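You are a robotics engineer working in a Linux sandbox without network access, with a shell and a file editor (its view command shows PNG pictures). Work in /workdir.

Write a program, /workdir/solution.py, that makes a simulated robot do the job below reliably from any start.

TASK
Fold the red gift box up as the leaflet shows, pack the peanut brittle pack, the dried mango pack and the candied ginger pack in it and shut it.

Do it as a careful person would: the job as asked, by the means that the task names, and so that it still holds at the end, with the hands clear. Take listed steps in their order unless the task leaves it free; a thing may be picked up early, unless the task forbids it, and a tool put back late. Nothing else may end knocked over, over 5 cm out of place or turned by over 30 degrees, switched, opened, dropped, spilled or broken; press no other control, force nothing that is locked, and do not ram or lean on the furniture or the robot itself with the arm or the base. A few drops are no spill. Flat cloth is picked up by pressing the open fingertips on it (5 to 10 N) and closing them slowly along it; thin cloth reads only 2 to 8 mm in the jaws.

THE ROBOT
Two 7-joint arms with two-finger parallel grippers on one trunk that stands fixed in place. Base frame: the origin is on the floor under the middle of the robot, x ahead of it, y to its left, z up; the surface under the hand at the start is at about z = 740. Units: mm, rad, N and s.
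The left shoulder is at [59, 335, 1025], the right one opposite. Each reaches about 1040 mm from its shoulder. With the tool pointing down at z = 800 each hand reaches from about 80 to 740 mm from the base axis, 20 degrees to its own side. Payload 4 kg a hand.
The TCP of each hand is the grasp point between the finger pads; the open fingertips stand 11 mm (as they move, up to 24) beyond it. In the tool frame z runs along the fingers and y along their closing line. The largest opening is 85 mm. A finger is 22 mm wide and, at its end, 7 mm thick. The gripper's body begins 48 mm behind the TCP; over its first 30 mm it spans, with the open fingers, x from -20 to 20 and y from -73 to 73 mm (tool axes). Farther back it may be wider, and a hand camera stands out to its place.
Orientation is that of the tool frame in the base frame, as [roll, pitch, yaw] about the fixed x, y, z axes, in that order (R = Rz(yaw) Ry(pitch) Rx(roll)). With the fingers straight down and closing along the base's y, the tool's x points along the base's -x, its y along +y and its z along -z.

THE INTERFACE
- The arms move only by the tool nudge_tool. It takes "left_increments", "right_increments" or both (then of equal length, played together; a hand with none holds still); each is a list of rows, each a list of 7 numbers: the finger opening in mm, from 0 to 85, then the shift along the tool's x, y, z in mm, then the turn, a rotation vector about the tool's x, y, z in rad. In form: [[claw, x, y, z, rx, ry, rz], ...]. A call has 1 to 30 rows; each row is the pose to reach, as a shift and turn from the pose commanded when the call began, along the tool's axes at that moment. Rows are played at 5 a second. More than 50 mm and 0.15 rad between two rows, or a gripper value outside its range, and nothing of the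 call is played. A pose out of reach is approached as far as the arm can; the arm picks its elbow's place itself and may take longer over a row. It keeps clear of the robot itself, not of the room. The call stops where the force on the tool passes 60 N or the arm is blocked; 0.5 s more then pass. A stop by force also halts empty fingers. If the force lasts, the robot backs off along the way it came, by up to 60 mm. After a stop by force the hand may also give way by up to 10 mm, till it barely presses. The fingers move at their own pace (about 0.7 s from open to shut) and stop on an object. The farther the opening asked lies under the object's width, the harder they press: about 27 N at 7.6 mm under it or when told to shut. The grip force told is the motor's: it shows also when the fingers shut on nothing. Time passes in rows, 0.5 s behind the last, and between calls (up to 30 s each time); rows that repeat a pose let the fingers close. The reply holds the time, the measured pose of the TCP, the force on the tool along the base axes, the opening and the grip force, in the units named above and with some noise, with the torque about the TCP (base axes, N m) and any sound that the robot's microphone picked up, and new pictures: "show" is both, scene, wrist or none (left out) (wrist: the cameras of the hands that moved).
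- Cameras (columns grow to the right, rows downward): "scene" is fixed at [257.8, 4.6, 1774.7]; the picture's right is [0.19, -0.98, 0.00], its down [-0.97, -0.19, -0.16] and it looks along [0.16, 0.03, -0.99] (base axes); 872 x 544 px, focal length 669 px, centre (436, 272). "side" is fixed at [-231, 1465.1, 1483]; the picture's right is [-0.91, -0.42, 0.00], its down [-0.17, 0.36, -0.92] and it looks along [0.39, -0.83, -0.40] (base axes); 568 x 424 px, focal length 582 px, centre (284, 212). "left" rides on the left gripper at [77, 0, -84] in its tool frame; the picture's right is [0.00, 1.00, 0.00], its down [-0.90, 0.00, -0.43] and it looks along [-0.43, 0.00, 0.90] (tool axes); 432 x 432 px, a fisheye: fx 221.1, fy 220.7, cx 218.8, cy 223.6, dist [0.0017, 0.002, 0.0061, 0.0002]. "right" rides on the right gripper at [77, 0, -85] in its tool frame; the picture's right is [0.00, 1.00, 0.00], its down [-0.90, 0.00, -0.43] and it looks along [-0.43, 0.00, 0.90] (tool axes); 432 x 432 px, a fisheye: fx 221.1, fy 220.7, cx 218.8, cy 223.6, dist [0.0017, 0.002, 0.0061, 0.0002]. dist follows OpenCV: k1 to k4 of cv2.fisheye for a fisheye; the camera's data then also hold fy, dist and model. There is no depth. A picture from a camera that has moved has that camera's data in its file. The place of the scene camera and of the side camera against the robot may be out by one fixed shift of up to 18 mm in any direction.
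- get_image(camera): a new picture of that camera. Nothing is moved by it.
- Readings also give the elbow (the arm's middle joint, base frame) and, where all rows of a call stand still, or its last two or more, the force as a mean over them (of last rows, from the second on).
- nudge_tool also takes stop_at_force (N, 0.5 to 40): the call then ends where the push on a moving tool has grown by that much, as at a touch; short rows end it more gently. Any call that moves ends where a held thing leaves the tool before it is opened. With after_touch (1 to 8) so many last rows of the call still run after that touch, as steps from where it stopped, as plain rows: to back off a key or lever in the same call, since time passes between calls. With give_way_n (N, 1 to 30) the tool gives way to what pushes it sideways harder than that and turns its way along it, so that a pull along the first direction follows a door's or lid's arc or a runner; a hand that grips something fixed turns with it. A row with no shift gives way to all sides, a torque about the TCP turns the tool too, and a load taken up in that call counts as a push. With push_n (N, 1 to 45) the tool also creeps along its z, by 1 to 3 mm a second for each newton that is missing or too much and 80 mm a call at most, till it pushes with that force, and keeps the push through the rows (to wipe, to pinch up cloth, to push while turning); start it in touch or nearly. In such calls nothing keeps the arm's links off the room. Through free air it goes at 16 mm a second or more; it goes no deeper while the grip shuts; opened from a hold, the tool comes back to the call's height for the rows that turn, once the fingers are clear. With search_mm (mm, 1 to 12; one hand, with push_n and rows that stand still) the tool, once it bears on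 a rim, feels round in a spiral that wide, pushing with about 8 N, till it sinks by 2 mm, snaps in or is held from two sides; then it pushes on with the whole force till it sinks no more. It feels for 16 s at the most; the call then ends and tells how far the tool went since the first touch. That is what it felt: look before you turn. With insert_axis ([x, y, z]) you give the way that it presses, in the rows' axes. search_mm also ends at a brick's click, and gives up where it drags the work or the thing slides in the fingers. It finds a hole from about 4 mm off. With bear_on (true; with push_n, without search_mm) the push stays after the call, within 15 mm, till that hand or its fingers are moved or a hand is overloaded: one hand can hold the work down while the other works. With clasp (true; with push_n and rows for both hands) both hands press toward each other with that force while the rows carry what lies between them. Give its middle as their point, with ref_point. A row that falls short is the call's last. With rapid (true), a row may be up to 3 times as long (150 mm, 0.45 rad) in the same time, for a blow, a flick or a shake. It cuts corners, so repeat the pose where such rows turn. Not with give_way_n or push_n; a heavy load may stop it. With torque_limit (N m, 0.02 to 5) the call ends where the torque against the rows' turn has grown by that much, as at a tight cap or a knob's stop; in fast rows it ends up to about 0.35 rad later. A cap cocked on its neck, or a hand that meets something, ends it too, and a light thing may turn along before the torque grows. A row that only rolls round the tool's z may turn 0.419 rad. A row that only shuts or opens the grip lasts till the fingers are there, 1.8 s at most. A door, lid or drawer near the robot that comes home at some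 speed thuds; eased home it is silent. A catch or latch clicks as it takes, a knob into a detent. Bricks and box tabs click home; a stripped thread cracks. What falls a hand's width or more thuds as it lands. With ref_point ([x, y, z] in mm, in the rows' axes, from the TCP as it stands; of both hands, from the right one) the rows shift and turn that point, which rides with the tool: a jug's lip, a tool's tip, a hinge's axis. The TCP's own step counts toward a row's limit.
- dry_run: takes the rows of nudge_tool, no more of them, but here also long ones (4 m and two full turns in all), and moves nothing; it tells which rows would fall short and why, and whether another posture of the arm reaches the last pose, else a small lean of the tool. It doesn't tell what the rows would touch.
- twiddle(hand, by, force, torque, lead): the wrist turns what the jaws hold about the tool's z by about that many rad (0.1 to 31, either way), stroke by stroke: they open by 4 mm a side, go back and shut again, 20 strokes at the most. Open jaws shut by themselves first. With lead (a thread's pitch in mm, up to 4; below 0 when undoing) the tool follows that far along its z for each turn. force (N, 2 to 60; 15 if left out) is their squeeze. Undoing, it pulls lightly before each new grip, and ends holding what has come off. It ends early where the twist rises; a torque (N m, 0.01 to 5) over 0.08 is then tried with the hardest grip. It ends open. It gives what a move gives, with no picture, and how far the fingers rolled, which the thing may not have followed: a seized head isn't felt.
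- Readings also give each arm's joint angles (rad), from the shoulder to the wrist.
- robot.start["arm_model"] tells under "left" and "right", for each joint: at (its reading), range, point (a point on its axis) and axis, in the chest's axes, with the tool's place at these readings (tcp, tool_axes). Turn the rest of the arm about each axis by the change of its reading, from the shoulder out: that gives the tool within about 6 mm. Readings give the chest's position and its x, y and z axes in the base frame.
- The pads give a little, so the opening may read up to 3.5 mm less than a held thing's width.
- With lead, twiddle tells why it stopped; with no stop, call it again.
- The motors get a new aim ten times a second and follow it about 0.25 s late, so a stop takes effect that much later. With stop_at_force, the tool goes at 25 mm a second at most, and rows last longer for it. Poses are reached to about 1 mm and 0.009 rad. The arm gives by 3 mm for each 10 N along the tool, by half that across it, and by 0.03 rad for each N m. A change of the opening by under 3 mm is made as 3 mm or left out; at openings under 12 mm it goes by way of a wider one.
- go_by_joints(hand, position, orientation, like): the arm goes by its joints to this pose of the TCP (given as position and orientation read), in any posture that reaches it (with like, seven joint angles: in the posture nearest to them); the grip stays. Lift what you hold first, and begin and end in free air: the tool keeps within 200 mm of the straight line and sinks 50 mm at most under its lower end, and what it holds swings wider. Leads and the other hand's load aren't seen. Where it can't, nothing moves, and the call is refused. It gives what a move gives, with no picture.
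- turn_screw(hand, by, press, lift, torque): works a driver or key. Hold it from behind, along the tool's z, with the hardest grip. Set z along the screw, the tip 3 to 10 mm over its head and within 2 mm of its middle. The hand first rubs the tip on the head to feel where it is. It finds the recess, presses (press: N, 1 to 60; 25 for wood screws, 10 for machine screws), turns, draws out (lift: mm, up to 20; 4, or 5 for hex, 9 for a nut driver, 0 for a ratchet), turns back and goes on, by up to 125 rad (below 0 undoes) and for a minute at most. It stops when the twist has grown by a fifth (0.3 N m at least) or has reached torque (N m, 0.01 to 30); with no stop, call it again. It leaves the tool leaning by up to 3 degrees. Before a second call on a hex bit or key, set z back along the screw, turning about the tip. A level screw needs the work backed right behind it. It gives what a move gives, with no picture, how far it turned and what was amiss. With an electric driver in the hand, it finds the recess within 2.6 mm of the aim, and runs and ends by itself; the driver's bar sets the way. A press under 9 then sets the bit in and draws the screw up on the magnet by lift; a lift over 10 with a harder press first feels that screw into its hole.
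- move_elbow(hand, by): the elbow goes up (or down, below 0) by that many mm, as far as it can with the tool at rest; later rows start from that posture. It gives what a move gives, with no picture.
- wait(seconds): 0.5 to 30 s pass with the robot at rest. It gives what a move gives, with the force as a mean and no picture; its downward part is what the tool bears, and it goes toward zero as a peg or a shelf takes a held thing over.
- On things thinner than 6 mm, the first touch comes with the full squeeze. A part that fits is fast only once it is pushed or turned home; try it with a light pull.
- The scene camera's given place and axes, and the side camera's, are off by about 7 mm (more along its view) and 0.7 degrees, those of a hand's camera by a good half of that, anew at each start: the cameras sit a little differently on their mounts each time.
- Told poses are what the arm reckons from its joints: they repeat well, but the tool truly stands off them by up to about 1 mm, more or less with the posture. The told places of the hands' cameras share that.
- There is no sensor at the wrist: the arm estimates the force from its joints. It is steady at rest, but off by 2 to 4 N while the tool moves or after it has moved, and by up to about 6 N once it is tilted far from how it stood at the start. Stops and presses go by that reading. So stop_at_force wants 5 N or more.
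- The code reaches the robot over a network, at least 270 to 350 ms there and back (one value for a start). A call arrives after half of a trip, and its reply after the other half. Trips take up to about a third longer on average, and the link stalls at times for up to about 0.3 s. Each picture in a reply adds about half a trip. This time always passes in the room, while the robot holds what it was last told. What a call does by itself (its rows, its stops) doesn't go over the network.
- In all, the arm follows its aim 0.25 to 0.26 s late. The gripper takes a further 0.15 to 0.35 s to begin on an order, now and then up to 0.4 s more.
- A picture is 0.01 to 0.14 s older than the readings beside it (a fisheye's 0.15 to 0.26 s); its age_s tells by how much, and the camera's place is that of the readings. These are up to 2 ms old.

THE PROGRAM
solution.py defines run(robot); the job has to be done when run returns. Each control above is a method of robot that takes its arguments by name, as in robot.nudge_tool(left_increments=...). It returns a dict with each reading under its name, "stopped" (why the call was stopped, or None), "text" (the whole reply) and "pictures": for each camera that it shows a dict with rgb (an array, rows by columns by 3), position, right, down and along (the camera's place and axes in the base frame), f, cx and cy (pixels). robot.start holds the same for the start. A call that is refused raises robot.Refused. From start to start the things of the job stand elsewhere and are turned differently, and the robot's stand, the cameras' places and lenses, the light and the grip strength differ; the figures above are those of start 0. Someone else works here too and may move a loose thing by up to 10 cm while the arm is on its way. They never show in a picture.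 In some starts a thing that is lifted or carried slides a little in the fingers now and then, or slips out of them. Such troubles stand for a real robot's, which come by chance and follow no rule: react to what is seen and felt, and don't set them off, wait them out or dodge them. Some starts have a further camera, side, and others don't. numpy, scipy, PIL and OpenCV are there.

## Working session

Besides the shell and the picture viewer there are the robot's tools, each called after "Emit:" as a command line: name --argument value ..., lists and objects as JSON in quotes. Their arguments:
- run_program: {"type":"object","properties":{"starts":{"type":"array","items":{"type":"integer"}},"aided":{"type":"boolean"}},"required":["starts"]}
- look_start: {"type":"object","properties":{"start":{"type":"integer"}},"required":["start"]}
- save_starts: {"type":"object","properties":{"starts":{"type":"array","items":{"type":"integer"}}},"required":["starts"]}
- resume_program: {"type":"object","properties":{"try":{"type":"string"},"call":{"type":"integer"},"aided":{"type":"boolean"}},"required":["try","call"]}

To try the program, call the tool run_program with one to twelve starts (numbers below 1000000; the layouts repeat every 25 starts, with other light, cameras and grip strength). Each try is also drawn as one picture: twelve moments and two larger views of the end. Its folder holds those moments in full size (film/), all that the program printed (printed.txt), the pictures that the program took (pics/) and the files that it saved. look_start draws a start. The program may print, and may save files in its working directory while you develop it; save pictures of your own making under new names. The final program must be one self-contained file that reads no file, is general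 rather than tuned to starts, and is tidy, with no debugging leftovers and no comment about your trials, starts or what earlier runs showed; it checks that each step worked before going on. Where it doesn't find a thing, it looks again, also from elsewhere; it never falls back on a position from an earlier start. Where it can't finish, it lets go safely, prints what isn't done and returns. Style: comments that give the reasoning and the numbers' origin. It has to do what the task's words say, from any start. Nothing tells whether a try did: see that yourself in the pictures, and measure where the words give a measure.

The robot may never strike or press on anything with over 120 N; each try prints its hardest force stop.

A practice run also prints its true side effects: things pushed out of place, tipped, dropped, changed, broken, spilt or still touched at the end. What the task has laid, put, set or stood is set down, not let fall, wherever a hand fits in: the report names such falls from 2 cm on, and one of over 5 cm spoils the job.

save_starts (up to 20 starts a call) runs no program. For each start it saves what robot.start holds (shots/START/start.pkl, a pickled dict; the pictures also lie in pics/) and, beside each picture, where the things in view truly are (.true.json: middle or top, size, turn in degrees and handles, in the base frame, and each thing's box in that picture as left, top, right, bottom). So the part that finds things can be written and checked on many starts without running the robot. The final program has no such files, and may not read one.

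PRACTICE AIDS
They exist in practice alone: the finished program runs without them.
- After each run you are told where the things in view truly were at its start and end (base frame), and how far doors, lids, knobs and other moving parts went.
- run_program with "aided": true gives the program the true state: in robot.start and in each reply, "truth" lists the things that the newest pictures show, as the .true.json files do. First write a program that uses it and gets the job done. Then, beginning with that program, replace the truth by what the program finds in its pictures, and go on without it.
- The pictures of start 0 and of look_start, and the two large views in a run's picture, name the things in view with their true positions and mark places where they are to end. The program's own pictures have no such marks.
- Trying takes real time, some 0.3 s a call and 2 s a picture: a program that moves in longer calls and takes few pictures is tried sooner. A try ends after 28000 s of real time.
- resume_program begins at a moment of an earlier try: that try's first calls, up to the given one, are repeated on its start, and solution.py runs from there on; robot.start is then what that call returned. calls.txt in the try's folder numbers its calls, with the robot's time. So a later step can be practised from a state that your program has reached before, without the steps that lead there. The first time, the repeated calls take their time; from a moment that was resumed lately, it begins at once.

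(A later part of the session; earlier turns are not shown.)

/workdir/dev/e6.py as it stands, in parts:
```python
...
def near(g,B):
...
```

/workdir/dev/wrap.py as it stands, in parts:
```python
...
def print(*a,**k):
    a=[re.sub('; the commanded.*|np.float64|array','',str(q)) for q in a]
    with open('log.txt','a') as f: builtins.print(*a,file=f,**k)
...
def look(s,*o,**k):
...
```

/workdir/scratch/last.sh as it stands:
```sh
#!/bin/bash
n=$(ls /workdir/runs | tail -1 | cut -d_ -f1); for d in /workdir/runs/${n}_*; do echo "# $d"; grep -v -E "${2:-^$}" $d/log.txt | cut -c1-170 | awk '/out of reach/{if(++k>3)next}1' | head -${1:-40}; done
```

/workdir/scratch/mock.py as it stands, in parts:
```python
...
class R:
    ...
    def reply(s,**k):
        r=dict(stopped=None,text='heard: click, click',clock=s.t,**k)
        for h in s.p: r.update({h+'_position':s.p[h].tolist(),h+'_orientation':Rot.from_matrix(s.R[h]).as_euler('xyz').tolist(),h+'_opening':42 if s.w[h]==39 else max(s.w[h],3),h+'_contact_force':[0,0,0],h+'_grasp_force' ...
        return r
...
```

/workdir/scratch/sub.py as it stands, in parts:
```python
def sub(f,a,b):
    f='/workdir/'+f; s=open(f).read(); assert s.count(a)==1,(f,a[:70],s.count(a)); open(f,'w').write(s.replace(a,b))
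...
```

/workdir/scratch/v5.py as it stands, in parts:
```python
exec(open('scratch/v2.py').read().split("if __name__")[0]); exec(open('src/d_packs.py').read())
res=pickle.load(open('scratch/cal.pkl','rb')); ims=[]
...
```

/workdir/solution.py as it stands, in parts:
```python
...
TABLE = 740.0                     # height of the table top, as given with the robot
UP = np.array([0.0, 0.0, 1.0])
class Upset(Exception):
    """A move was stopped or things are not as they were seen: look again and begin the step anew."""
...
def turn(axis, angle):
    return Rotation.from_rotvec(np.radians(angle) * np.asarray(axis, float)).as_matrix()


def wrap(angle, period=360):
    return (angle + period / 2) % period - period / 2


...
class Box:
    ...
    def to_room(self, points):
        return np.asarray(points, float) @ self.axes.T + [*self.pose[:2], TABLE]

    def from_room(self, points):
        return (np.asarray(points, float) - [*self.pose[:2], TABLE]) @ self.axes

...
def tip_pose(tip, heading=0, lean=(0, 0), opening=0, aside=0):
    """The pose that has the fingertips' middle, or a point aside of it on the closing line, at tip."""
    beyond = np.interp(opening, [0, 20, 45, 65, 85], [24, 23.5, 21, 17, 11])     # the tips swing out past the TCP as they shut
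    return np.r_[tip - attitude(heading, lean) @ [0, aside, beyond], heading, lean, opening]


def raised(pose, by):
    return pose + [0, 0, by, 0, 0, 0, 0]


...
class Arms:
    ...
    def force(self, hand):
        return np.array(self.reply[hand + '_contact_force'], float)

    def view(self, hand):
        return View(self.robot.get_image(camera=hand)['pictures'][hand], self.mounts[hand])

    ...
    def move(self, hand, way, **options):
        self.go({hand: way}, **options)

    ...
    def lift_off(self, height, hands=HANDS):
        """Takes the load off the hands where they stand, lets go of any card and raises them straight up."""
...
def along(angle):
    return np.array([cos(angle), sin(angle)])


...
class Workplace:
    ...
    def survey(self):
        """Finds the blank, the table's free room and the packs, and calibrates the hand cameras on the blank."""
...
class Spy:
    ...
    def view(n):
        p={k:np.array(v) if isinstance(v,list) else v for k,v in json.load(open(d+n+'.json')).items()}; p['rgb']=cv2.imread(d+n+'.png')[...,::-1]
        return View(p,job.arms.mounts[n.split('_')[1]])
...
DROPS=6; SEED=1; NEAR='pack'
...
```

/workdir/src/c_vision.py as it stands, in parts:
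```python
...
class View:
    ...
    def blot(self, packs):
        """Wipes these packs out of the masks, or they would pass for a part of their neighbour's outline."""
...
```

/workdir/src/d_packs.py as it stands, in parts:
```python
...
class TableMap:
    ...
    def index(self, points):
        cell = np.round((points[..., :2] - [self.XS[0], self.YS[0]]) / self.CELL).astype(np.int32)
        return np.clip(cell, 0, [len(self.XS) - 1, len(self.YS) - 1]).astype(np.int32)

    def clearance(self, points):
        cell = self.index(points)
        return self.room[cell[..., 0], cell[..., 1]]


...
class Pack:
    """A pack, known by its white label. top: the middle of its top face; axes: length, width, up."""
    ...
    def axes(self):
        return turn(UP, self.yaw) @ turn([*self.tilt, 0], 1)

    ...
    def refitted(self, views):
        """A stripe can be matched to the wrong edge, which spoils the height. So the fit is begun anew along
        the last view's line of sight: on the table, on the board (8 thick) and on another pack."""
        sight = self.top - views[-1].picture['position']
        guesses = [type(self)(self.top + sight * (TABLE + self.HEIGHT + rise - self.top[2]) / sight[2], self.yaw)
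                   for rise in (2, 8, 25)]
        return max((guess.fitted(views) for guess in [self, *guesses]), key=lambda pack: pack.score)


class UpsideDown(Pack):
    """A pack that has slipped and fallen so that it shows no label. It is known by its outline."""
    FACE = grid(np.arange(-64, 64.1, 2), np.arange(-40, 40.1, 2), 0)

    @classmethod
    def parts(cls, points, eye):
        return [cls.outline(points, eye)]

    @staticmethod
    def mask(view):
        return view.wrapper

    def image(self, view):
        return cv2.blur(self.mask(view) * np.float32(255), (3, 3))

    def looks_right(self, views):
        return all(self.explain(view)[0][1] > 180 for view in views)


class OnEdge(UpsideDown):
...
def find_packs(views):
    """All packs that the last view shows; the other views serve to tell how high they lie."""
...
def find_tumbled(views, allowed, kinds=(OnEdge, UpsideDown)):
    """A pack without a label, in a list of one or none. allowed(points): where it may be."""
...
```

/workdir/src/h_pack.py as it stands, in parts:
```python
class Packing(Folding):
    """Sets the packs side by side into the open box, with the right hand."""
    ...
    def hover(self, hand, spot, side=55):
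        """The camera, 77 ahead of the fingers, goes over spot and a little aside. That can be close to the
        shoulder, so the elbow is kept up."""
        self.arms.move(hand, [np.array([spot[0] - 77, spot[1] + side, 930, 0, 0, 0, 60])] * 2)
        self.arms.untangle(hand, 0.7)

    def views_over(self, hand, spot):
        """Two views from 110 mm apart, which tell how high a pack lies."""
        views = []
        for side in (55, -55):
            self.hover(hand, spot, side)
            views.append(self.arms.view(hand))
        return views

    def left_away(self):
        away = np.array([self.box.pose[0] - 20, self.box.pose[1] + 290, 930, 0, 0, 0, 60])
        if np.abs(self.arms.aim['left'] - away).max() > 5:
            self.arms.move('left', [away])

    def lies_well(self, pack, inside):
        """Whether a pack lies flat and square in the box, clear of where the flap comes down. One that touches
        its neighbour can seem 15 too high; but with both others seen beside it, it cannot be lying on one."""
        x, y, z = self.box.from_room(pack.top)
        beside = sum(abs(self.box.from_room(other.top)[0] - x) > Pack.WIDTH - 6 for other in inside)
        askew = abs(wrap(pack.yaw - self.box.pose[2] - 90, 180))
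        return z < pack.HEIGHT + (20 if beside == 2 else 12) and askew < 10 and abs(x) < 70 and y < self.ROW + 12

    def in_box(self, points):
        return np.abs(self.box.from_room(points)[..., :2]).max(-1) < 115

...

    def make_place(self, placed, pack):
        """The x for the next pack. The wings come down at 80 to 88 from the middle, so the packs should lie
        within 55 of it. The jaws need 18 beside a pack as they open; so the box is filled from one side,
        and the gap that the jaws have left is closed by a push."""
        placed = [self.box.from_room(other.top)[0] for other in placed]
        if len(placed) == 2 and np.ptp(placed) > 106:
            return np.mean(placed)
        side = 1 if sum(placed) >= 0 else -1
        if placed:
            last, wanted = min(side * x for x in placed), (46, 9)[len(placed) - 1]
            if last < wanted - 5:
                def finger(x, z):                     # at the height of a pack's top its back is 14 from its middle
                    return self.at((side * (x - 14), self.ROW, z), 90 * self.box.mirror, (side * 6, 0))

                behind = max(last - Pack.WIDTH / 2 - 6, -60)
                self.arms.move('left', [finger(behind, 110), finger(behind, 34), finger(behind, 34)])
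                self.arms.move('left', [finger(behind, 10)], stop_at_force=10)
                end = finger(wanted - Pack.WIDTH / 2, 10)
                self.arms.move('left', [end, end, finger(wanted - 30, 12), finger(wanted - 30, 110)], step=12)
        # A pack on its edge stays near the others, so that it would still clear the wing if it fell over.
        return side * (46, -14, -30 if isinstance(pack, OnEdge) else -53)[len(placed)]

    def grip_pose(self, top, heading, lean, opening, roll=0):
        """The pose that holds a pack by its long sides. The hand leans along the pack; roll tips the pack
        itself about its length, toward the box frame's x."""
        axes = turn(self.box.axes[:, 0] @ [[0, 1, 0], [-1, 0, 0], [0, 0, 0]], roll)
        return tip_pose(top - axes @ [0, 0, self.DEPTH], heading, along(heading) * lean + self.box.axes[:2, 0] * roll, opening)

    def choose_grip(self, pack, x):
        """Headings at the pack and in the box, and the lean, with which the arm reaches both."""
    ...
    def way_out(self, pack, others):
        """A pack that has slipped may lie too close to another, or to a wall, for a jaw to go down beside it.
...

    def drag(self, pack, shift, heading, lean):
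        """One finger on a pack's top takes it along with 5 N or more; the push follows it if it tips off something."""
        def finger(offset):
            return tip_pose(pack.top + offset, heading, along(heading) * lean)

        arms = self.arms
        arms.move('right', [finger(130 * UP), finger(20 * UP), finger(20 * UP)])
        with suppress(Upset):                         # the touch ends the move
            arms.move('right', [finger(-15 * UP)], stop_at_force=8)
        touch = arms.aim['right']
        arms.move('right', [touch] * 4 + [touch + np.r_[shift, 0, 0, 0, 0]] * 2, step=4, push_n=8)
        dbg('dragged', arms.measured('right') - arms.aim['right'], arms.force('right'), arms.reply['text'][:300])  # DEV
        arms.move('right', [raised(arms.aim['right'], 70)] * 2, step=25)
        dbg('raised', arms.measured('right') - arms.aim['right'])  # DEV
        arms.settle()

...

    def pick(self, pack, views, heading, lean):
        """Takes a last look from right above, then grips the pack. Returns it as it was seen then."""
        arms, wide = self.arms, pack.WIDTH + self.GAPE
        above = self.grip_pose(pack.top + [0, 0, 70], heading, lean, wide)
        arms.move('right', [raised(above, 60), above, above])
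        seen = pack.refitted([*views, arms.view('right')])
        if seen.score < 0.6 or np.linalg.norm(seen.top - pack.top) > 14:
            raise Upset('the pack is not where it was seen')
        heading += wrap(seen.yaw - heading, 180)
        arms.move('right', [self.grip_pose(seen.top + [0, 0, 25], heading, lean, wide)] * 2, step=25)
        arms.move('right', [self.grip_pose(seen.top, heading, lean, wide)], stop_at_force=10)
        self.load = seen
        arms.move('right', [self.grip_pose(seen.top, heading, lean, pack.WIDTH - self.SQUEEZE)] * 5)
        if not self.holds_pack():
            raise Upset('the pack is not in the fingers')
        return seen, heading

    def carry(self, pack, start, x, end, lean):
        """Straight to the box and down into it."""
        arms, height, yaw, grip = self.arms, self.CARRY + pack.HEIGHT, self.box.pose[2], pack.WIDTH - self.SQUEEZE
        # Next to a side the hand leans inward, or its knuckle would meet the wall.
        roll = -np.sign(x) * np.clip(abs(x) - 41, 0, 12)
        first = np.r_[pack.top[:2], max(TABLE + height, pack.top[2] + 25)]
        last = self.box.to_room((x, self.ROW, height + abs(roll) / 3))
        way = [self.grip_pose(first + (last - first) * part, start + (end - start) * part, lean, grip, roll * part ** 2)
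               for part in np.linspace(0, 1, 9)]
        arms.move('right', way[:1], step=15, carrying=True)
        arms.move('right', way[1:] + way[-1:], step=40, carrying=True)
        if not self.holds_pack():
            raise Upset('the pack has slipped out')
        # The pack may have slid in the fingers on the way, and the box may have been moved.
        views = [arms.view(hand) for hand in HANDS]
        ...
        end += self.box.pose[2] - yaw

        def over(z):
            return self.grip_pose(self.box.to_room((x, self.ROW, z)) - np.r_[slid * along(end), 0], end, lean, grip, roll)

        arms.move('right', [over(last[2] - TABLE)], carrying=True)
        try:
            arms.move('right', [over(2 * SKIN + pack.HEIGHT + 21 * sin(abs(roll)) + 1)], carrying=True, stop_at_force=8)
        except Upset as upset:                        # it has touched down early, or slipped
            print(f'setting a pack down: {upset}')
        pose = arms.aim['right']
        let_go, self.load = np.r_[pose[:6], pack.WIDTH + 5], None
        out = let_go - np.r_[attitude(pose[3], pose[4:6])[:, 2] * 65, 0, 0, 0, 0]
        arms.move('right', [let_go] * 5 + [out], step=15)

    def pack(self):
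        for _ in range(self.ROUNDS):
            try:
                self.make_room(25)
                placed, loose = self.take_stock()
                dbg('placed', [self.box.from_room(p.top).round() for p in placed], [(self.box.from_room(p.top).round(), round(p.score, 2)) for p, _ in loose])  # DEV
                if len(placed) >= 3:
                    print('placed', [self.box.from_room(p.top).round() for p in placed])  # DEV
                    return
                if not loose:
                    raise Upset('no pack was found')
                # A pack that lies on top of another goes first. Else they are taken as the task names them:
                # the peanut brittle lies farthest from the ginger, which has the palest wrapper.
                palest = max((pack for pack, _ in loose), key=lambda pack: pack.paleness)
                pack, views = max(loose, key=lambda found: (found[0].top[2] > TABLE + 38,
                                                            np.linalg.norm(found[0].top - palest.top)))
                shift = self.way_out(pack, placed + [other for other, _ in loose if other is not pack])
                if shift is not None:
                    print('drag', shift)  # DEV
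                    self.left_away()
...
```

View /workdir/scratch/m.png

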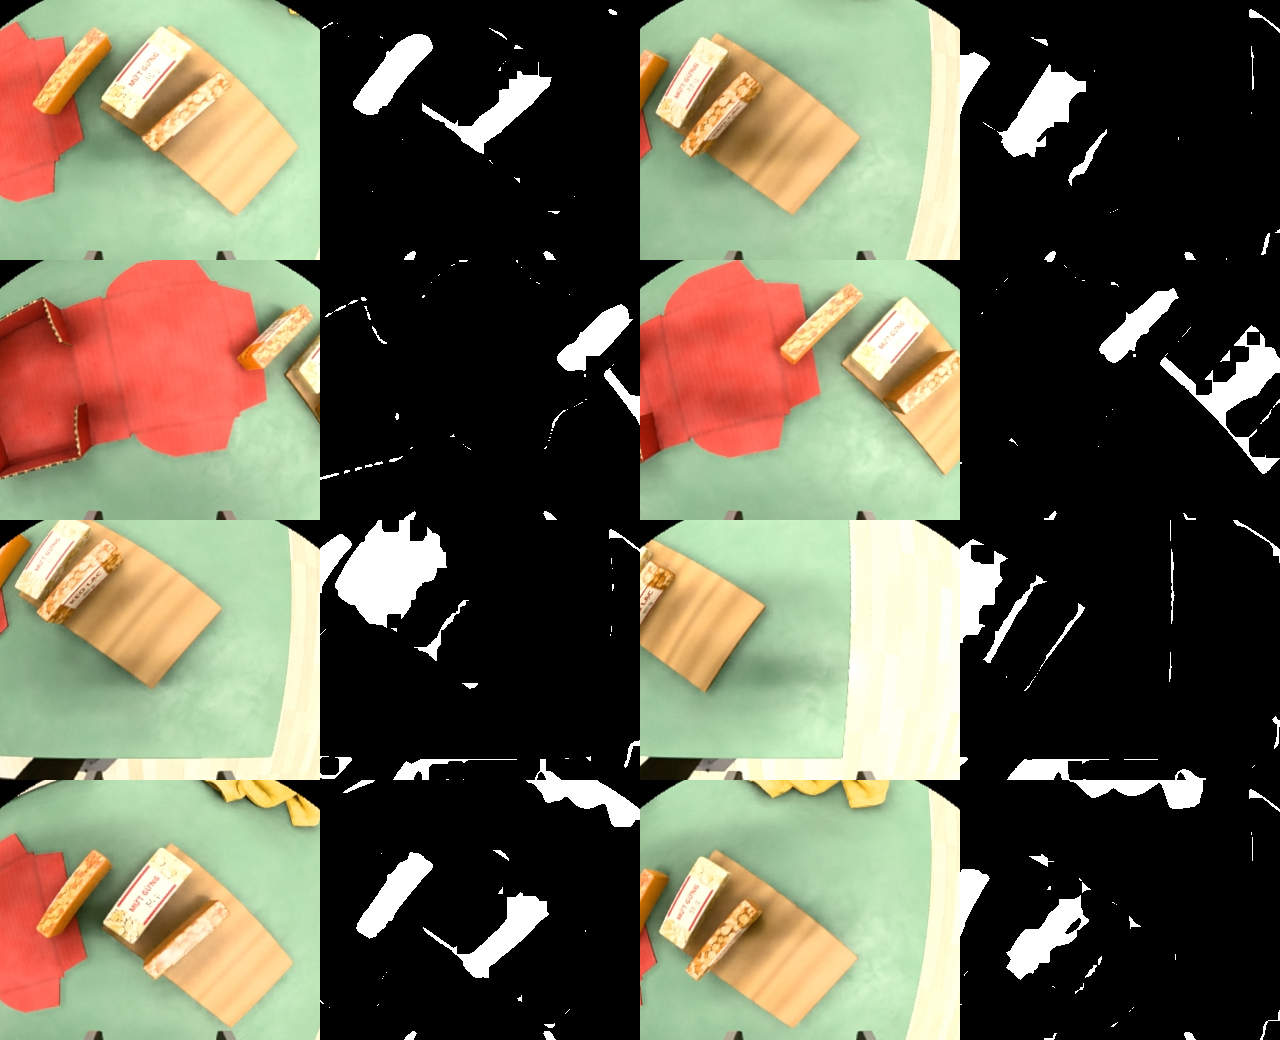

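```bash
cd /workdir; PYTHONPATH=scratch python3 - <<'E'
from sub import *
s=open('/workdir/src/h_pack.py').read()
a=s.index('    def in_box(self'); b=s.index('    def make_place(')
s=s[:a]+'''    def by_box(self, points):
        """In the box, on its walls or leaning on them."""
        return np.abs(self.box.from_room(points)[..., :2]).max(-1) < 150

    def take_stock(self):
        """Returns the packs that are in place, and the others with the views that show them."""
        arms, middle = self.arms, self.box.to_room((0, 0, 0))
        # If the survey showed no packs, the search begins in the middle of the right hand's part of the table.
        board = middle + [0, -470, 0] if self.board is None else self.board

        def by_board(points):                         # it is 240 long
            return np.linalg.norm((points - board)[..., :2], axis=-1) < 140

        def on_table(points):
            return (self.table.clearance(points) > 0) & ~self.by_box(points)

        arms.lift_off(TABLE + 105)
        self.hover('right', board)
        views = self.views_over('left', middle)
        self.look(views=views)
        known = [pack for pack in find_packs(views) if self.by_box(pack.top)]
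        known += find_tumbled([view.blot(known) for view in views], self.by_box)[:3 - len(known)]
        placed = [pack for pack in known if self.lies_well(pack, known)]
        loose, searched = [(pack, views) for pack in known if pack not in placed], []
        if loose:                                     # it takes up room that another pack would need
            return placed, loose
        # A pack that has slipped lies somewhere between the board and the box.
        for spot in (board, (board + middle) / 2, board + [-60, -110, 0], board + [50, 0, 0]):
            if len(known) >= 3:
                break
            self.left_away()
            searched.append(self.views_over('right', spot))
            for pack in find_packs(searched[-1]):
                if ((np.linalg.norm(pack.top - board) < 200 or on_table(pack.top))
                        and all(np.linalg.norm(pack.top - other.top) > 17 for other in known)):
                    known.append(pack)
                    loose.append((pack, searched[-1]))
        if len(known) < 3:                            # then the missing one shows no label
            searched = [[view.blot(known) for view in views] for views in searched]
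            tumbled = [(pack, views) for views in searched for pack in
                       find_tumbled(views, on_table) + find_tumbled(views, by_board, [OnEdgeOnBoard])]
            loose += sorted(tumbled, key=lambda found: -found[0].score)[:1]
        return placed, sorted(loose, key=lambda found: -found[0].score)[:3 - len(placed)]

'''+s[b:]
open('/workdir/src/h_pack.py','w').write(s)
sub('src/h_pack.py','''    def lies_well(self, pack, inside):''','''    def lies_well(self, pack, packs):''')
sub('src/h_pack.py','''> Pack.WIDTH - 6 for other in inside)''','''> Pack.WIDTH - 6 for other in packs)''')
sub('src/h_pack.py','''and abs(x) < 70 and y < self.ROW + 12''','''and abs(x) < 70 and abs(y - self.ROW) < 12''')
sub('src/h_pack.py','''clear of where the flap comes down. One that touches''','''clear of the flap and the back wall. One that touches''')
sub('src/h_pack.py','''    def pick(self, pack, views, heading, lean):''','''    def pick(self, pack, views, others, heading, lean):''')
sub('src/h_pack.py','''[*views, arms.view('right')])''','''[*views, arms.view('right').blot(others)])''')
sub('src/h_pack.py','''        arms.move('right', [self.grip_pose(seen.top, heading, lean, wide)], stop_at_force=10)
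        self.load = seen
        arms.move('right', [self.grip_pose(seen.top, heading, lean, pack.WIDTH - self.SQUEEZE)] * 5)
''','''        down = self.grip_pose(seen.top, heading, lean, wide)
        with suppress(Upset):                         # next to the board, a jaw meets that 2 before the end
            arms.move('right', [down], stop_at_force=10)
        if np.linalg.norm(arms.aim['right'][:3] - down[:3]) > 6:
            raise Upset('a jaw has come down on something')
        self.load = seen
        arms.move('right', [np.r_[arms.aim['right'][:6], pack.WIDTH - self.SQUEEZE]] * 5)
''')
sub('src/h_pack.py','''        first = np.r_[pack.top[:2], max(TABLE + height, pack.top[2] + 25)]
''','''        # A pack that lay aslant hangs so in the fingers; one that leant on a wall may reach 40 lower.
        height += 40 if self.by_box(pack.top) else abs(pack.axes[2, 0]) * pack.LENGTH / 2
        first = np.r_[pack.top[:2], max(TABLE + height, pack.top[2] + 25)]
''')
s=open('/workdir/src/h_pack.py').read()
a=s.index("                # A pack that lies on top of another goes first."); b=s.index("            except Upset as upset:\n                print(f'packing")
s=s[:a]+'''                pack, views = self.next_pack(loose)
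                others = placed + [other for other, _ in loose if other is not pack]
                shift = self.way_out(pack, others)
                if shift is not None:
                    print('drag', shift)  # DEV
                    self.drag(pack, shift)
                    continue
                x = self.make_place(placed, pack)
                self.left_away()
                start, end, lean = self.choose_grip(pack, x)
                pack, start = self.pick(pack, views, others, start, lean)
                self.carry(pack, start, x, end, lean)
'''+s[b:]
open('/workdir/src/h_pack.py','w').write(s)
sub('src/h_pack.py','''    def pack(self):
''','''    @staticmethod
    def next_pack(loose):
        """A pack that lies on top of another goes first. One on its edge goes last, so that a flat one lies in the
        middle, where the box is pinned later. Else they are taken as the task names them: the peanut brittle
        lies farthest from the ginger, which has the palest wrapper."""
        palest = max((pack for pack, _ in loose), key=lambda pack: pack.paleness)
        return max(loose, key=lambda found: (found[0].top[2] - found[0].HEIGHT > TABLE + 18, not isinstance(found[0], OnEdge),
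                                             np.linalg.norm(found[0].top - palest.top)))

    def pack(self):
''')
sub('src/h_pack.py','''    def drag(self, pack, shift, heading, lean):''','''    def drag(self, pack, shift):''')
sub('src/h_pack.py','''        def finger(offset):
            return tip_pose(pack.top + offset, heading, along(heading) * lean)

        arms = self.arms
        arms.move('right', [finger(130 * UP), finger(20 * UP), finger(20 * UP)])
        with suppress(Upset):                         # the touch ends the move
            arms.move('right', [finger(-15 * UP)], stop_at_force=8)
''','''        arms, (heading, _, lean) = self.arms, self.choose_grip(pack, 0)
        on_top = tip_pose(pack.top, heading, along(heading) * lean)
        self.left_away()
        arms.move('right', [raised(on_top, 130), raised(on_top, 20), raised(on_top, 20)])
        with suppress(Upset):                         # the touch ends the move
            arms.move('right', [raised(on_top, -15)], stop_at_force=8)
''')
sub('src/h_pack.py',""", arms.force('right'), arms.reply['text'][:300])  # DEV""",""", arms.force('right'))  # DEV""")
sub('src/d_packs.py','''on the table, on the board (8 thick) and on another pack."""''','''on the table, on the board (8 thick), on another pack and on the box's walls."""''')
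sub('src/d_packs.py','''for rise in (2, 8, 25)]''','''for rise in (2, 8, 25, 50)]''')
E
cat > dev/exp5.py <<'E'
# drop tests: the pack is let go on purpose near another pack, or on the way over the rim
_carry=Packing.carry; _stock=Packing.take_stock; dropped=[]
NO=int(re.search(r'start(\d+)',os.getcwd()).group(1)); rng=np.random.default_rng(NO+SEED)
def take_stock(s):
    placed,loose=_stock(s); T={k.split()[0]:t for k,t in s.arms.robot.fresh.items() if k.endswith('pack')}; out=[]
    if not T: print('c%d stock: none in view'%s.arms.robot.n)
    for k,t in T.items():
        top=np.array(t['centre'])+[0,0,21 if 45<t.get('tilt',0)<135 else 10]; near=min(placed+[p for p,_ in loose],key=lambda p:np.linalg.norm(p.top-top),default=None)
        txt='%s%s t%.0f'%(k[0],s.box.from_room(t['centre']).round().astype(int).tolist() if s.by_box(top) else ' z%.0f'%(t['centre'][2]-TABLE),t.get('tilt',0))
        if near is None or np.linalg.norm(near.top-top)>30: txt+=' MISSED'
        else:
            e=(near.top-top)@turn(UP,t['yaw']); txt+=' '+{'Pack':'P','UpsideDown':'U','OnEdge':'E','OnEdgeOnBoard':'B'}[type(near).__name__]+'*'*(near in placed)+'%.2f'%near.score
            if np.abs(e).max()>4 or abs(wrap(near.yaw-t['yaw'],180))>4: txt+=' e%s y%.0f'%(e.round().astype(int).tolist(),wrap(near.yaw-t['yaw'],180))
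        out.append(txt)
    print('c%d'%s.arms.robot.n,len(placed),len(loose),' | '.join(out))
    s.seen=[p for p,_ in loose]; return placed,loose
def carry(s,pack,start,x,end,lean):
    arms=s.arms; others=[p for p in s.seen if np.linalg.norm(p.top-pack.top)>15 and p.top[2]<TABLE+36]; grip=pack.WIDTH-s.SQUEEZE; z=TABLE+s.CARRY+pack.HEIGHT
    if len(dropped)>=DROPS or type(pack) is not Pack or s.by_box(pack.top) or (NEAR=='pack' and not others): return _carry(s,pack,start,x,end,lean)
    first=np.r_[pack.top[:2],max(z,pack.top[2]+25)]
    if NEAR=='pack':
        o=others[rng.integers(len(others))]; goal=o.top+o.axes@[rng.uniform(-30,30),rng.choice([-1,1])*rng.uniform(15,45),0]; hd=start+wrap(o.yaw-start,180)+rng.uniform(-15,15)
    else:
        last=s.box.to_room((x,s.ROW,0)); part=1-rng.uniform(35,125)/np.linalg.norm((last-first)[:2]); goal=first+(last-first)*part; hd=start+(end-start)*part
    goal=np.r_[goal[:2],z]; dropped.append(goal)
    arms.move('right',[s.grip_pose(first,start,lean,grip)],step=15,carrying=True)
    arms.move('right',[s.grip_pose(goal,hd,lean,grip)]*2,step=40,carrying=True)
    arms.move('right',[s.grip_pose(goal,hd,lean,grip+12)]*4)
    raise Upset('DROP')
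Packing.carry=carry; Packing.take_stock=take_stock; Packing.ROUNDS=18
def experiment(job):
    if NEAR=='pack':
        job.survey(); job.make_room=lambda *a:None; return 'pack'
    return RESUME[1] if RESUME else 'survey'
E
{ cat src/*.py; echo "UNTIL='fold_back_wall'; RESUME=None; DROPS=5; SEED=0; NEAR='pack'"; cat dev/wrap.py dev/exp5.py; } > solution.py; python3 -c "import ast;ast.parse(open('solution.py').read())"
```

```text
(no output)
```

Emit:
run_program --starts '[205,209,214,217]' --aided true

```text
start 205: the program ran to its end; ended at 36 s after 15 calls; force stops 0; side effects: none; picture: runs/063_start205/film.png
truly, at the start (base frame, mm): red gift box middle [461.0, 304.0, 741.0], turned 179.0 degrees; peanut brittle pack middle [481.0, -107.0, 758.0], turned -159.0 degrees; red gift box inside top [461.0, 303.0, 743.0], turned 179.0 degrees; dried mango pack middle [508.0, -180.0, 758.0], turned -159.0 degrees; candied ginger pack middle [536.0, -253.0, 758.0], turned -159.0 degrees; red gift box back wall middle [459.0, 206.0, 741.0], turned to -0.0 degrees (shut 90.0, open 0.0); sweets board middle [508.0, -180.0, 744.0], turned -159.0 degrees; red gift box left back ear middle [575.0, 205.0, 741.0], turned to 0.0 degrees (shut 90.0, open 0.0); red gift box left side middle [576.0, 303.0, 741.0], turned to 0.0 degrees (shut 90.0, open 0.0); red gift box lid middle [458.0, 113.0, 741.0], turned to -0.0 degrees (shut 90.0, open 0.0); gift box leaflet middle [749.0, 218.0, 873.0], turned -79.0 degrees; red gift box right back ear middle [344.0, 208.0, 741.0], turned to 0.0 degrees (shut 90.0, open 0.0); red gift box left lid wing middle [563.0, 109.0, 741.0], turned to 0.0 degrees (shut 90.0, open 0.0); red gift box lid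 flap middle [456.0, 25.0, 741.0], turned to 0.0 degrees (shut 90.0, open 0.0); red gift box right side middle [345.0, 306.0, 741.0], turned to 0.0 degrees (shut 90.0, open 0.0); red gift box front wall middle [462.0, 403.0, 741.0], turned to -0.0 degrees (shut 90.0, open 0.0)
truly, at the end (base frame, mm): red gift box middle [461.0, 304.0, 741.0], turned 179.0 degrees; peanut brittle pack middle [481.0, -107.0, 758.0], turned -159.0 degrees; red gift box inside top [461.0, 303.0, 743.0], turned 179.0 degrees; dried mango pack middle [508.0, -180.0, 758.0], turned -159.0 degrees; candied ginger pack middle [536.0, -253.0, 758.0], turned -159.0 degrees; red gift box wall top middle [463.0, 430.0, 741.0], turned to -0.0 degrees (shut 90.0, open 0.0); red gift box lid flap middle [456.0, 25.0, 741.0], turned to 0.0 degrees (shut 90.0, open 0.0); red gift box inner wall middle [463.0, 457.0, 741.0], turned to 0.0 degrees (shut 90.0, open 0.0); red gift box front wall middle [462.0, 403.0, 741.0], turned to -0.0 degrees (shut 90.0, open 0.0); red gift box lid middle [458.0, 113.0, 741.0], turned to -0.0 degrees (shut 90.0, open 0.0); red gift box right front ear middle [347.0, 406.0, 741.0], turned to -0.0 degrees (shut 90.0, open 0.0); red gift box right lid wing middle [352.0, 112.0, 741.0], turned to 0.0 degrees (shut 90.0, open 0.0); red gift box left lid wing middle [563.0, 109.0, 741.0], turned to 0.0 degrees (shut 90.0, open 0.0); red gift box left front ear middle [578.0, 403.0, 741.0], turned to -0.0 degrees (shut 90.0, open 0.0); red gift box back wall middle [459.0, 206.0, 741.0], turned to -0.0 degrees (shut 90.0, open 0.0); red gift box right side middle [345.0, 306.0, 741.0], turned to 0.0 degrees (shut 90.0, open 0.0)
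truly, parts that move: red gift box back wall turns from 90 (shut) to 0 (open) degrees: -0 at the start, -0 to -0 on the way, -0 at the end; red gift box left back ear turns from 90 (shut) to 0 (open) degrees: 0 at the start, 0 to 0 on the way, 0 at the end; red gift box left side turns from 90 (shut) to 0 (open) degrees: 0 at the start, 0 to 0 on the way, 0 at the end; red gift box lid turns from 90 (shut) to 0 (open) degrees: -0 at the start, -0 to -0 on the way, -0 at the end; red gift box right back ear turns from 90 (shut) to 0 (open) degrees: 0 at the start, 0 to 0 on the way, 0 at the end; red gift box left lid wing turns from 90 (shut) to 0 (open) degrees: 0 at the start, 0 to 0 on the way, 0 at the end; red gift box lid flap turns from 90 (shut) to 0 (open) degrees: 0 at the start, 0 to 0 on the way, 0 at the end; red gift box right side turns from 90 (shut) to 0 (open) degrees: 0 at the start, 0 to 0 on the way, 0 at the end

start 209: the program ran to its end; ended at 36 s after 15 calls; force stops 0; side effects: none; picture: runs/063_start209/film.png
truly, at the start (base frame, mm): red gift box middle [392.0, 239.0, 741.0], turned 163.0 degrees; peanut brittle pack middle [439.0, -139.0, 758.0], turned -176.0 degrees; red gift box inside top [392.0, 238.0, 743.0], turned 163.0 degrees; dried mango pack middle [444.0, -216.0, 758.0], turned -176.0 degrees; candied ginger pack middle [449.0, -294.0, 758.0], turned -176.0 degrees; gift box leaflet middle [660.0, 81.0, 873.0], turned -99.0 degrees; red gift box left side middle [503.0, 205.0, 741.0], turned to 0.0 degrees (shut 90.0, open 0.0); red gift box left back ear middle [474.0, 112.0, 741.0], turned to 0.0 degrees (shut 90.0, open 0.0); red gift box left front ear middle [532.0, 301.0, 741.0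], turned to -0.0 degrees (shut 90.0, open 0.0); red gift box back wall middle [363.0, 146.0, 741.0], turned to -0.0 degrees (shut 90.0, open 0.0); red gift box front wall middle [421.0, 333.0, 741.0], turned to -0.0 degrees (shut 90.0, open 0.0); sweets board middle [444.0, -216.0, 744.0], turned -176.0 degrees; red gift box left lid wing middle [436.0, 23.0, 741.0], turned to 0.0 degrees (shut 90.0, open 0.0); red gift box wall top middle [430.0, 360.0, 741.0], turned to -0.0 degrees (shut 90.0, open 0.0); red gift box inner wall middle [437.0, 385.0, 741.0], turned to 0.0 degrees (shut 90.0, open 0.0); red gift box lid middle [336.0, 57.0, 741.0], turned to -0.0 degrees (shut 90.0, open 0.0)
truly, at the end (base frame, mm): red gift box middle [392.0, 239.0, 741.0], turned 163.0 degrees; peanut brittle pack middle [439.0, -139.0, 758.0], turned -176.0 degrees; red gift box inside top [392.0, 238.0, 743.0], turned 163.0 degrees; dried mango pack middle [444.0, -216.0, 758.0], turned -176.0 degrees; candied ginger pack middle [449.0, -294.0, 758.0], turned -176.0 degrees; red gift box right front ear middle [312.0, 369.0, 741.0], turned to -0.0 degrees (shut 90.0, open 0.0); red gift box lid flap middle [310.0, -28.0, 741.0], turned to 0.0 degrees (shut 90.0, open 0.0); red gift box lid middle [336.0, 57.0, 741.0], turned to -0.0 degrees (shut 90.0, open 0.0); red gift box wall top middle [430.0, 360.0, 741.0], turned to -0.0 degrees (shut 90.0, open 0.0); red gift box front wall middle [421.0, 333.0, 741.0], turned to -0.0 degrees (shut 90.0, open 0.0); red gift box inner wall middle [437.0, 385.0, 741.0], turned to 0.0 degrees (shut 90.0, open 0.0); red gift box left lid wing middle [436.0, 23.0, 741.0], turned to 0.0 degrees (shut 90.0, open 0.0); red gift box right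 side middle [282.0, 274.0, 741.0], turned to 0.0 degrees (shut 90.0, open 0.0); red gift box back wall middle [363.0, 146.0, 741.0], turned to -0.0 degrees (shut 90.0, open 0.0); red gift box right lid wing middle [235.0, 85.0, 741.0], turned to 0.0 degrees (shut 90.0, open 0.0); red gift box left back ear middle [474.0, 112.0, 741.0], turned to 0.0 degrees (shut 90.0, open 0.0)
truly, parts that move: red gift box left side turns from 90 (shut) to 0 (open) degrees: 0 at the start, 0 to 0 on the way, 0 at the end; red gift box left back ear turns from 90 (shut) to 0 (open) degrees: 0 at the start, 0 to 0 on the way, 0 at the end; red gift box left front ear turns from 90 (shut) to 0 (open) degrees: -0 at the start, -0 to -0 on the way, -0 at the end; red gift box back wall turns from 90 (shut) to 0 (open) degrees: -0 at the start, -0 to -0 on the way, -0 at the end; red gift box front wall turns from 90 (shut) to 0 (open) degrees: -0 at the start, -0 to -0 on the way, -0 at the end; red gift box left lid wing turns from 90 (shut) to 0 (open) degrees: 0 at the start, 0 to 0 on the way, 0 at the end; red gift box wall top turns from 90 (shut) to 0 (open) degrees: -0 at the start, -0 to -0 on the way, -0 at the end; red gift box inner wall turns from 90 (shut) to 0 (open) degrees: 0 at the start, 0 to 0 on the way, 0 at the end

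start 214: the program ran to its end; ended at 34 s after 15 calls; force stops 0; side effects: none; picture: runs/063_start214/film.png
truly, at the start (base frame, mm): red gift box middle [436.0, 214.0, 741.0], turned 160.0 degrees; peanut brittle pack middle [365.0, -211.0, 758.0], turned -83.0 degrees; red gift box inside top [435.0, 213.0, 743.0], turned 160.0 degrees; dried mango pack middle [442.0, -201.0, 758.0], turned -83.0 degrees; candied ginger pack middle [520.0, -191.0, 758.0], turned -83.0 degrees; sweets board middle [442.0, -201.0, 744.0], turned -83.0 degrees; red gift box left lid wing middle [469.0, -4.0, 741.0], turned to 0.0 degrees (shut 90.0, open 0.0); red gift box front wall middle [469.0, 307.0, 741.0], turned to -0.0 degrees (shut 90.0, open 0.0); red gift box lid flap middle [341.0, -49.0, 741.0], turned to 0.0 degrees (shut 90.0, open 0.0); red gift box wall top middle [478.0, 333.0, 741.0], turned to -0.0 degrees (shut 90.0, open 0.0); red gift box inner wall middle [487.0, 358.0, 741.0], turned to -0.0 degrees (shut 90.0, open 0.0); red gift box left front ear middle [578.0, 269.0, 741.0], turned to -0.0 degrees (shut 90.0, open 0.0); red gift box left side middle [545.0, 175.0, 741.0], turned to 0.0 degrees (shut 90.0, open 0.0); red gift box right front ear middle [361.0, 347.0, 741.0], turned to -0.0 degrees (shut 90.0, open 0.0); red gift box right side middle [327.0, 253.0, 741.0], turned to -0.0 degrees (shut 90.0, open 0.0); red gift box back wall middle [403.0, 122.0, 741.0], turned to -0.0 degrees (shut 90.0, open 0.0)
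truly, at the end (base frame, mm): red gift box middle [436.0, 214.0, 741.0], turned 160.0 degrees; peanut brittle pack middle [365.0, -211.0, 758.0], turned -83.0 degrees; red gift box inside top [435.0, 213.0, 743.0], turned 160.0 degrees; dried mango pack middle [442.0, -201.0, 758.0], turned -83.0 degrees; candied ginger pack middle [520.0, -191.0, 758.0], turned -83.0 degrees; red gift box right front ear middle [361.0, 347.0, 741.0], turned to -0.0 degrees (shut 90.0, open 0.0); red gift box lid flap middle [341.0, -49.0, 741.0], turned to 0.0 degrees (shut 90.0, open 0.0); red gift box lid middle [371.0, 34.0, 741.0], turned to -0.0 degrees (shut 90.0, open 0.0); red gift box left lid wing middle [469.0, -4.0, 741.0], turned to 0.0 degrees (shut 90.0, open 0.0); red gift box wall top middle [478.0, 333.0, 741.0], turned to -0.0 degrees (shut 90.0, open 0.0); red gift box front wall middle [469.0, 307.0, 741.0], turned to -0.0 degrees (shut 90.0, open 0.0); red gift box inner wall middle [487.0, 358.0, 741.0], turned to -0.0 degrees (shut 90.0, open 0.0); red gift box right side middle [327.0, 253.0, 741.0], turned to -0.0 degrees (shut 90.0, open 0.0); red gift box back wall middle [403.0, 122.0, 741.0], turned to -0.0 degrees (shut 90.0, open 0.0); red gift box right lid wing middle [271.0, 67.0, 741.0], turned to 0.0 degrees (shut 90.0, open 0.0); red gift box left back ear middle [512.0, 83.0, 741.0], turned to 0.0 degrees (shut 90.0, open 0.0)
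truly, parts that move: red gift box left lid wing turns from 90 (shut) to 0 (open) degrees: 0 at the start, 0 to 0 on the way, 0 at the end; red gift box front wall turns from 90 (shut) to 0 (open) degrees: -0 at the start, -0 to -0 on the way, -0 at the end; red gift box lid flap turns from 90 (shut) to 0 (open) degrees: 0 at the start, 0 to 0 on the way, 0 at the end; red gift box wall top turns from 90 (shut) to 0 (open) degrees: -0 at the start, -0 to -0 on the way, -0 at the end; red gift box inner wall turns from 90 (shut) to 0 (open) degrees: -0 at the start, -0 to -0 on the way, -0 at the end; red gift box left front ear turns from 90 (shut) to 0 (open) degrees: -0 at the start, -0 to -0 on the way, -0 at the end; red gift box left side turns from 90 (shut) to 0 (open) degrees: 0 at the start, 0 to 0 on the way, 0 at the end; red gift box right front ear turns from 90 (shut) to 0 (open) degrees: -0 at the start, -0 to -0 on the way, -0 at the end

start 217: the program ran to its end; ended at 35 s after 15 calls; force stops 0; side effects: none; picture: runs/063_start217/film.png
truly, at the start (base frame, mm): red gift box middle [434.0, 312.0, 741.0], turned 169.0 degrees; peanut brittle pack middle [491.0, -106.0, 758.0], turned 114.0 degrees; red gift box inside top [433.0, 310.0, 743.0], turned 169.0 degrees; dried mango pack middle [420.0, -138.0, 758.0], turned 114.0 degrees; candied ginger pack middle [349.0, -171.0, 758.0], turned 114.0 degrees; sweets board middle [420.0, -138.0, 744.0], turned 114.0 degrees; red gift box front wall middle [453.0, 409.0, 741.0], turned to -0.0 degrees (shut 90.0, open 0.0); red gift box left front ear middle [566.0, 388.0, 741.0], turned to -0.0 degrees (shut 90.0, open 0.0); red gift box wall top middle [458.0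, 435.0, 741.0], turned to -0.0 degrees (shut 90.0, open 0.0); red gift box left side middle [547.0, 290.0, 741.0], turned to 0.0 degrees (shut 90.0, open 0.0); red gift box inner wall middle [463.0, 462.0, 741.0], turned to 0.0 degrees (shut 90.0, open 0.0); red gift box back wall middle [415.0, 216.0, 741.0], turned to -0.0 degrees (shut 90.0, open 0.0); red gift box left back ear middle [529.0, 194.0, 741.0], turned to 0.0 degrees (shut 90.0, open 0.0); red gift box right front ear middle [339.0, 432.0, 741.0], turned to -0.0 degrees (shut 90.0, open 0.0); red gift box lid flap middle [381.0, 37.0, 741.0], turned to 0.0 degrees (shut 90.0, open 0.0); red gift box right side middle [320.0, 334.0, 741.0], turned to 0.0 degrees (shut 90.0, open 0.0)
truly, at the end (base frame, mm): red gift box middle [434.0, 312.0, 741.0], turned 169.0 degrees; peanut brittle pack middle [491.0, -106.0, 758.0], turned 114.0 degrees; red gift box inside top [433.0, 310.0, 743.0], turned 169.0 degrees; dried mango pack middle [420.0, -138.0, 758.0], turned 114.0 degrees; candied ginger pack middle [349.0, -171.0, 758.0], turned 114.0 degrees; red gift box lid flap middle [381.0, 37.0, 741.0], turned to 0.0 degrees (shut 90.0, open 0.0); red gift box wall top middle [458.0, 435.0, 741.0], turned to -0.0 degrees (shut 90.0, open 0.0); red gift box front wall middle [453.0, 409.0, 741.0], turned to -0.0 degrees (shut 90.0, open 0.0); red gift box lid middle [397.0, 124.0, 741.0], turned to -0.0 degrees (shut 90.0, open 0.0); red gift box inner wall middle [463.0, 462.0, 741.0], turned to 0.0 degrees (shut 90.0, open 0.0); red gift box right front ear middle [339.0, 432.0, 741.0], turned to -0.0 degrees (shut 90.0, open 0.0); red gift box left lid wing middle [500.0, 101.0, 741.0], turned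 to 0.0 degrees (shut 90.0, open 0.0); red gift box right lid wing middle [294.0, 141.0, 741.0], turned to 0.0 degrees (shut 90.0, open 0.0); red gift box right side middle [320.0, 334.0, 741.0], turned to 0.0 degrees (shut 90.0, open 0.0); red gift box back wall middle [415.0, 216.0, 741.0], turned to -0.0 degrees (shut 90.0, open 0.0); red gift box left front ear middle [566.0, 388.0, 741.0], turned to -0.0 degrees (shut 90.0, open 0.0)
truly, parts that move: red gift box front wall turns from 90 (shut) to 0 (open) degrees: -0 at the start, -0 to -0 on the way, -0 at the end; red gift box left front ear turns from 90 (shut) to 0 (open) degrees: -0 at the start, -0 to -0 on the way, -0 at the end; red gift box wall top turns from 90 (shut) to 0 (open) degrees: -0 at the start, -0 to -0 on the way, -0 at the end; red gift box left side turns from 90 (shut) to 0 (open) degrees: 0 at the start, 0 to 0 on the way, 0 at the end; red gift box inner wall turns from 90 (shut) to 0 (open) degrees: 0 at the start, 0 to 0 on the way, 0 at the end; red gift box back wall turns from 90 (shut) to 0 (open) degrees: -0 at the start, -0 to -0 on the way, -0 at the end; red gift box left back ear turns from 90 (shut) to 0 (open) degrees: 0 at the start, 0 to 0 on the way, 0 at the end; red gift box right front ear turns from 90 (shut) to 0 (open) degrees: -0 at the start, -0 to -0 on the way, -0 at the end
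```

```bash
cd /workdir; scratch/last.sh 60 '^ c[0-9]+ t|STOP c[0-9]+ drag|^box'
```

```text
# /workdir/runs/063_start205
Traceback (most recent call last):
  File "solution.py", line 1660, in run
    checkpoint(job,f.__name__)
    ~~~~~~~~~~^^^^^^^^^^^^^^^^
  File "solution.py", line 1639, in checkpoint
    pickle.dump(dict(n=spy.n,st=st,box=job.box and (job.box.pose,job.box.mirror,job.box.angles),table=job.table and job.table.__dict__,aim=job.arms.aim,mounts=job.arms.mo
    ~~~~~~~~~~~^^^^^^^^^^^^^^^^^^^^^^^^^^^^^^^^^^^^^^^^^^^^^^^^^^^^^^^^^^^^^^^^^^^^^^^^^^^^^^^^^^^^^^^^^^^^^^^^^^^^^^^^^^^^^^^^^^^^^^^^^^^^^^^^^^^^^^^^^^^^^^^^^^^^^^^^^^^
AttributeError: Can't get local object 'experiment.<locals>.<lambda>'

end c15 t34 elbow (459.0, 'survey') end 788.0
# /workdir/runs/063_start209
Traceback (most recent call last):
  File "solution.py", line 1660, in run
    checkpoint(job,f.__name__)
    ~~~~~~~~~~^^^^^^^^^^^^^^^^
  File "solution.py", line 1639, in checkpoint
    pickle.dump(dict(n=spy.n,st=st,box=job.box and (job.box.pose,job.box.mirror,job.box.angles),table=job.table and job.table.__dict__,aim=job.arms.aim,mounts=job.arms.mo
    ~~~~~~~~~~~^^^^^^^^^^^^^^^^^^^^^^^^^^^^^^^^^^^^^^^^^^^^^^^^^^^^^^^^^^^^^^^^^^^^^^^^^^^^^^^^^^^^^^^^^^^^^^^^^^^^^^^^^^^^^^^^^^^^^^^^^^^^^^^^^^^^^^^^^^^^^^^^^^^^^^^^^^^
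AttributeError: Can't get local object 'experiment.<locals>.<lambda>'

end c15 t35 elbow (397.0, 'survey') end 737.0
# /workdir/runs/063_start214
Traceback (most recent call last):
  File "solution.py", line 1660, in run
    checkpoint(job,f.__name__)
    ~~~~~~~~~~^^^^^^^^^^^^^^^^
  File "solution.py", line 1639, in checkpoint
    pickle.dump(dict(n=spy.n,st=st,box=job.box and (job.box.pose,job.box.mirror,job.box.angles),table=job.table and job.table.__dict__,aim=job.arms.aim,mounts=job.arms.mo
    ~~~~~~~~~~~^^^^^^^^^^^^^^^^^^^^^^^^^^^^^^^^^^^^^^^^^^^^^^^^^^^^^^^^^^^^^^^^^^^^^^^^^^^^^^^^^^^^^^^^^^^^^^^^^^^^^^^^^^^^^^^^^^^^^^^^^^^^^^^^^^^^^^^^^^^^^^^^^^^^^^^^^^^
AttributeError: Can't get local object 'experiment.<locals>.<lambda>'

end c15 t33 elbow (417.1, 'lift_off') end 740.0
# /workdir/runs/063_start217
Traceback (most recent call last):
  File "solution.py", line 1660, in run
    checkpoint(job,f.__name__)
    ~~~~~~~~~~^^^^^^^^^^^^^^^^
  File "solution.py", line 1639, in checkpoint
    pickle.dump(dict(n=spy.n,st=st,box=job.box and (job.box.pose,job.box.mirror,job.box.angles),table=job.table and job.table.__dict__,aim=job.arms.aim,mounts=job.arms.mo
    ~~~~~~~~~~~^^^^^^^^^^^^^^^^^^^^^^^^^^^^^^^^^^^^^^^^^^^^^^^^^^^^^^^^^^^^^^^^^^^^^^^^^^^^^^^^^^^^^^^^^^^^^^^^^^^^^^^^^^^^^^^^^^^^^^^^^^^^^^^^^^^^^^^^^^^^^^^^^^^^^^^^^^^
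AttributeError: Can't get local object 'experiment.<locals>.<lambda>'

end c15 t34 elbow (447.0, 'survey') end 791.0
```

```bash
cd /workdir; sed -i 's/job.make_room=lambda \*a:None/Workplace.make_room=lambda *a:None/' dev/exp5.py; { cat src/*.py; echo "UNTIL='fold_back_wall'; RESUME=None; DROPS=5; SEED=0; NEAR='pack'"; cat dev/wrap.py dev/exp5.py; } > solution.py
```

```text
(no output)
```

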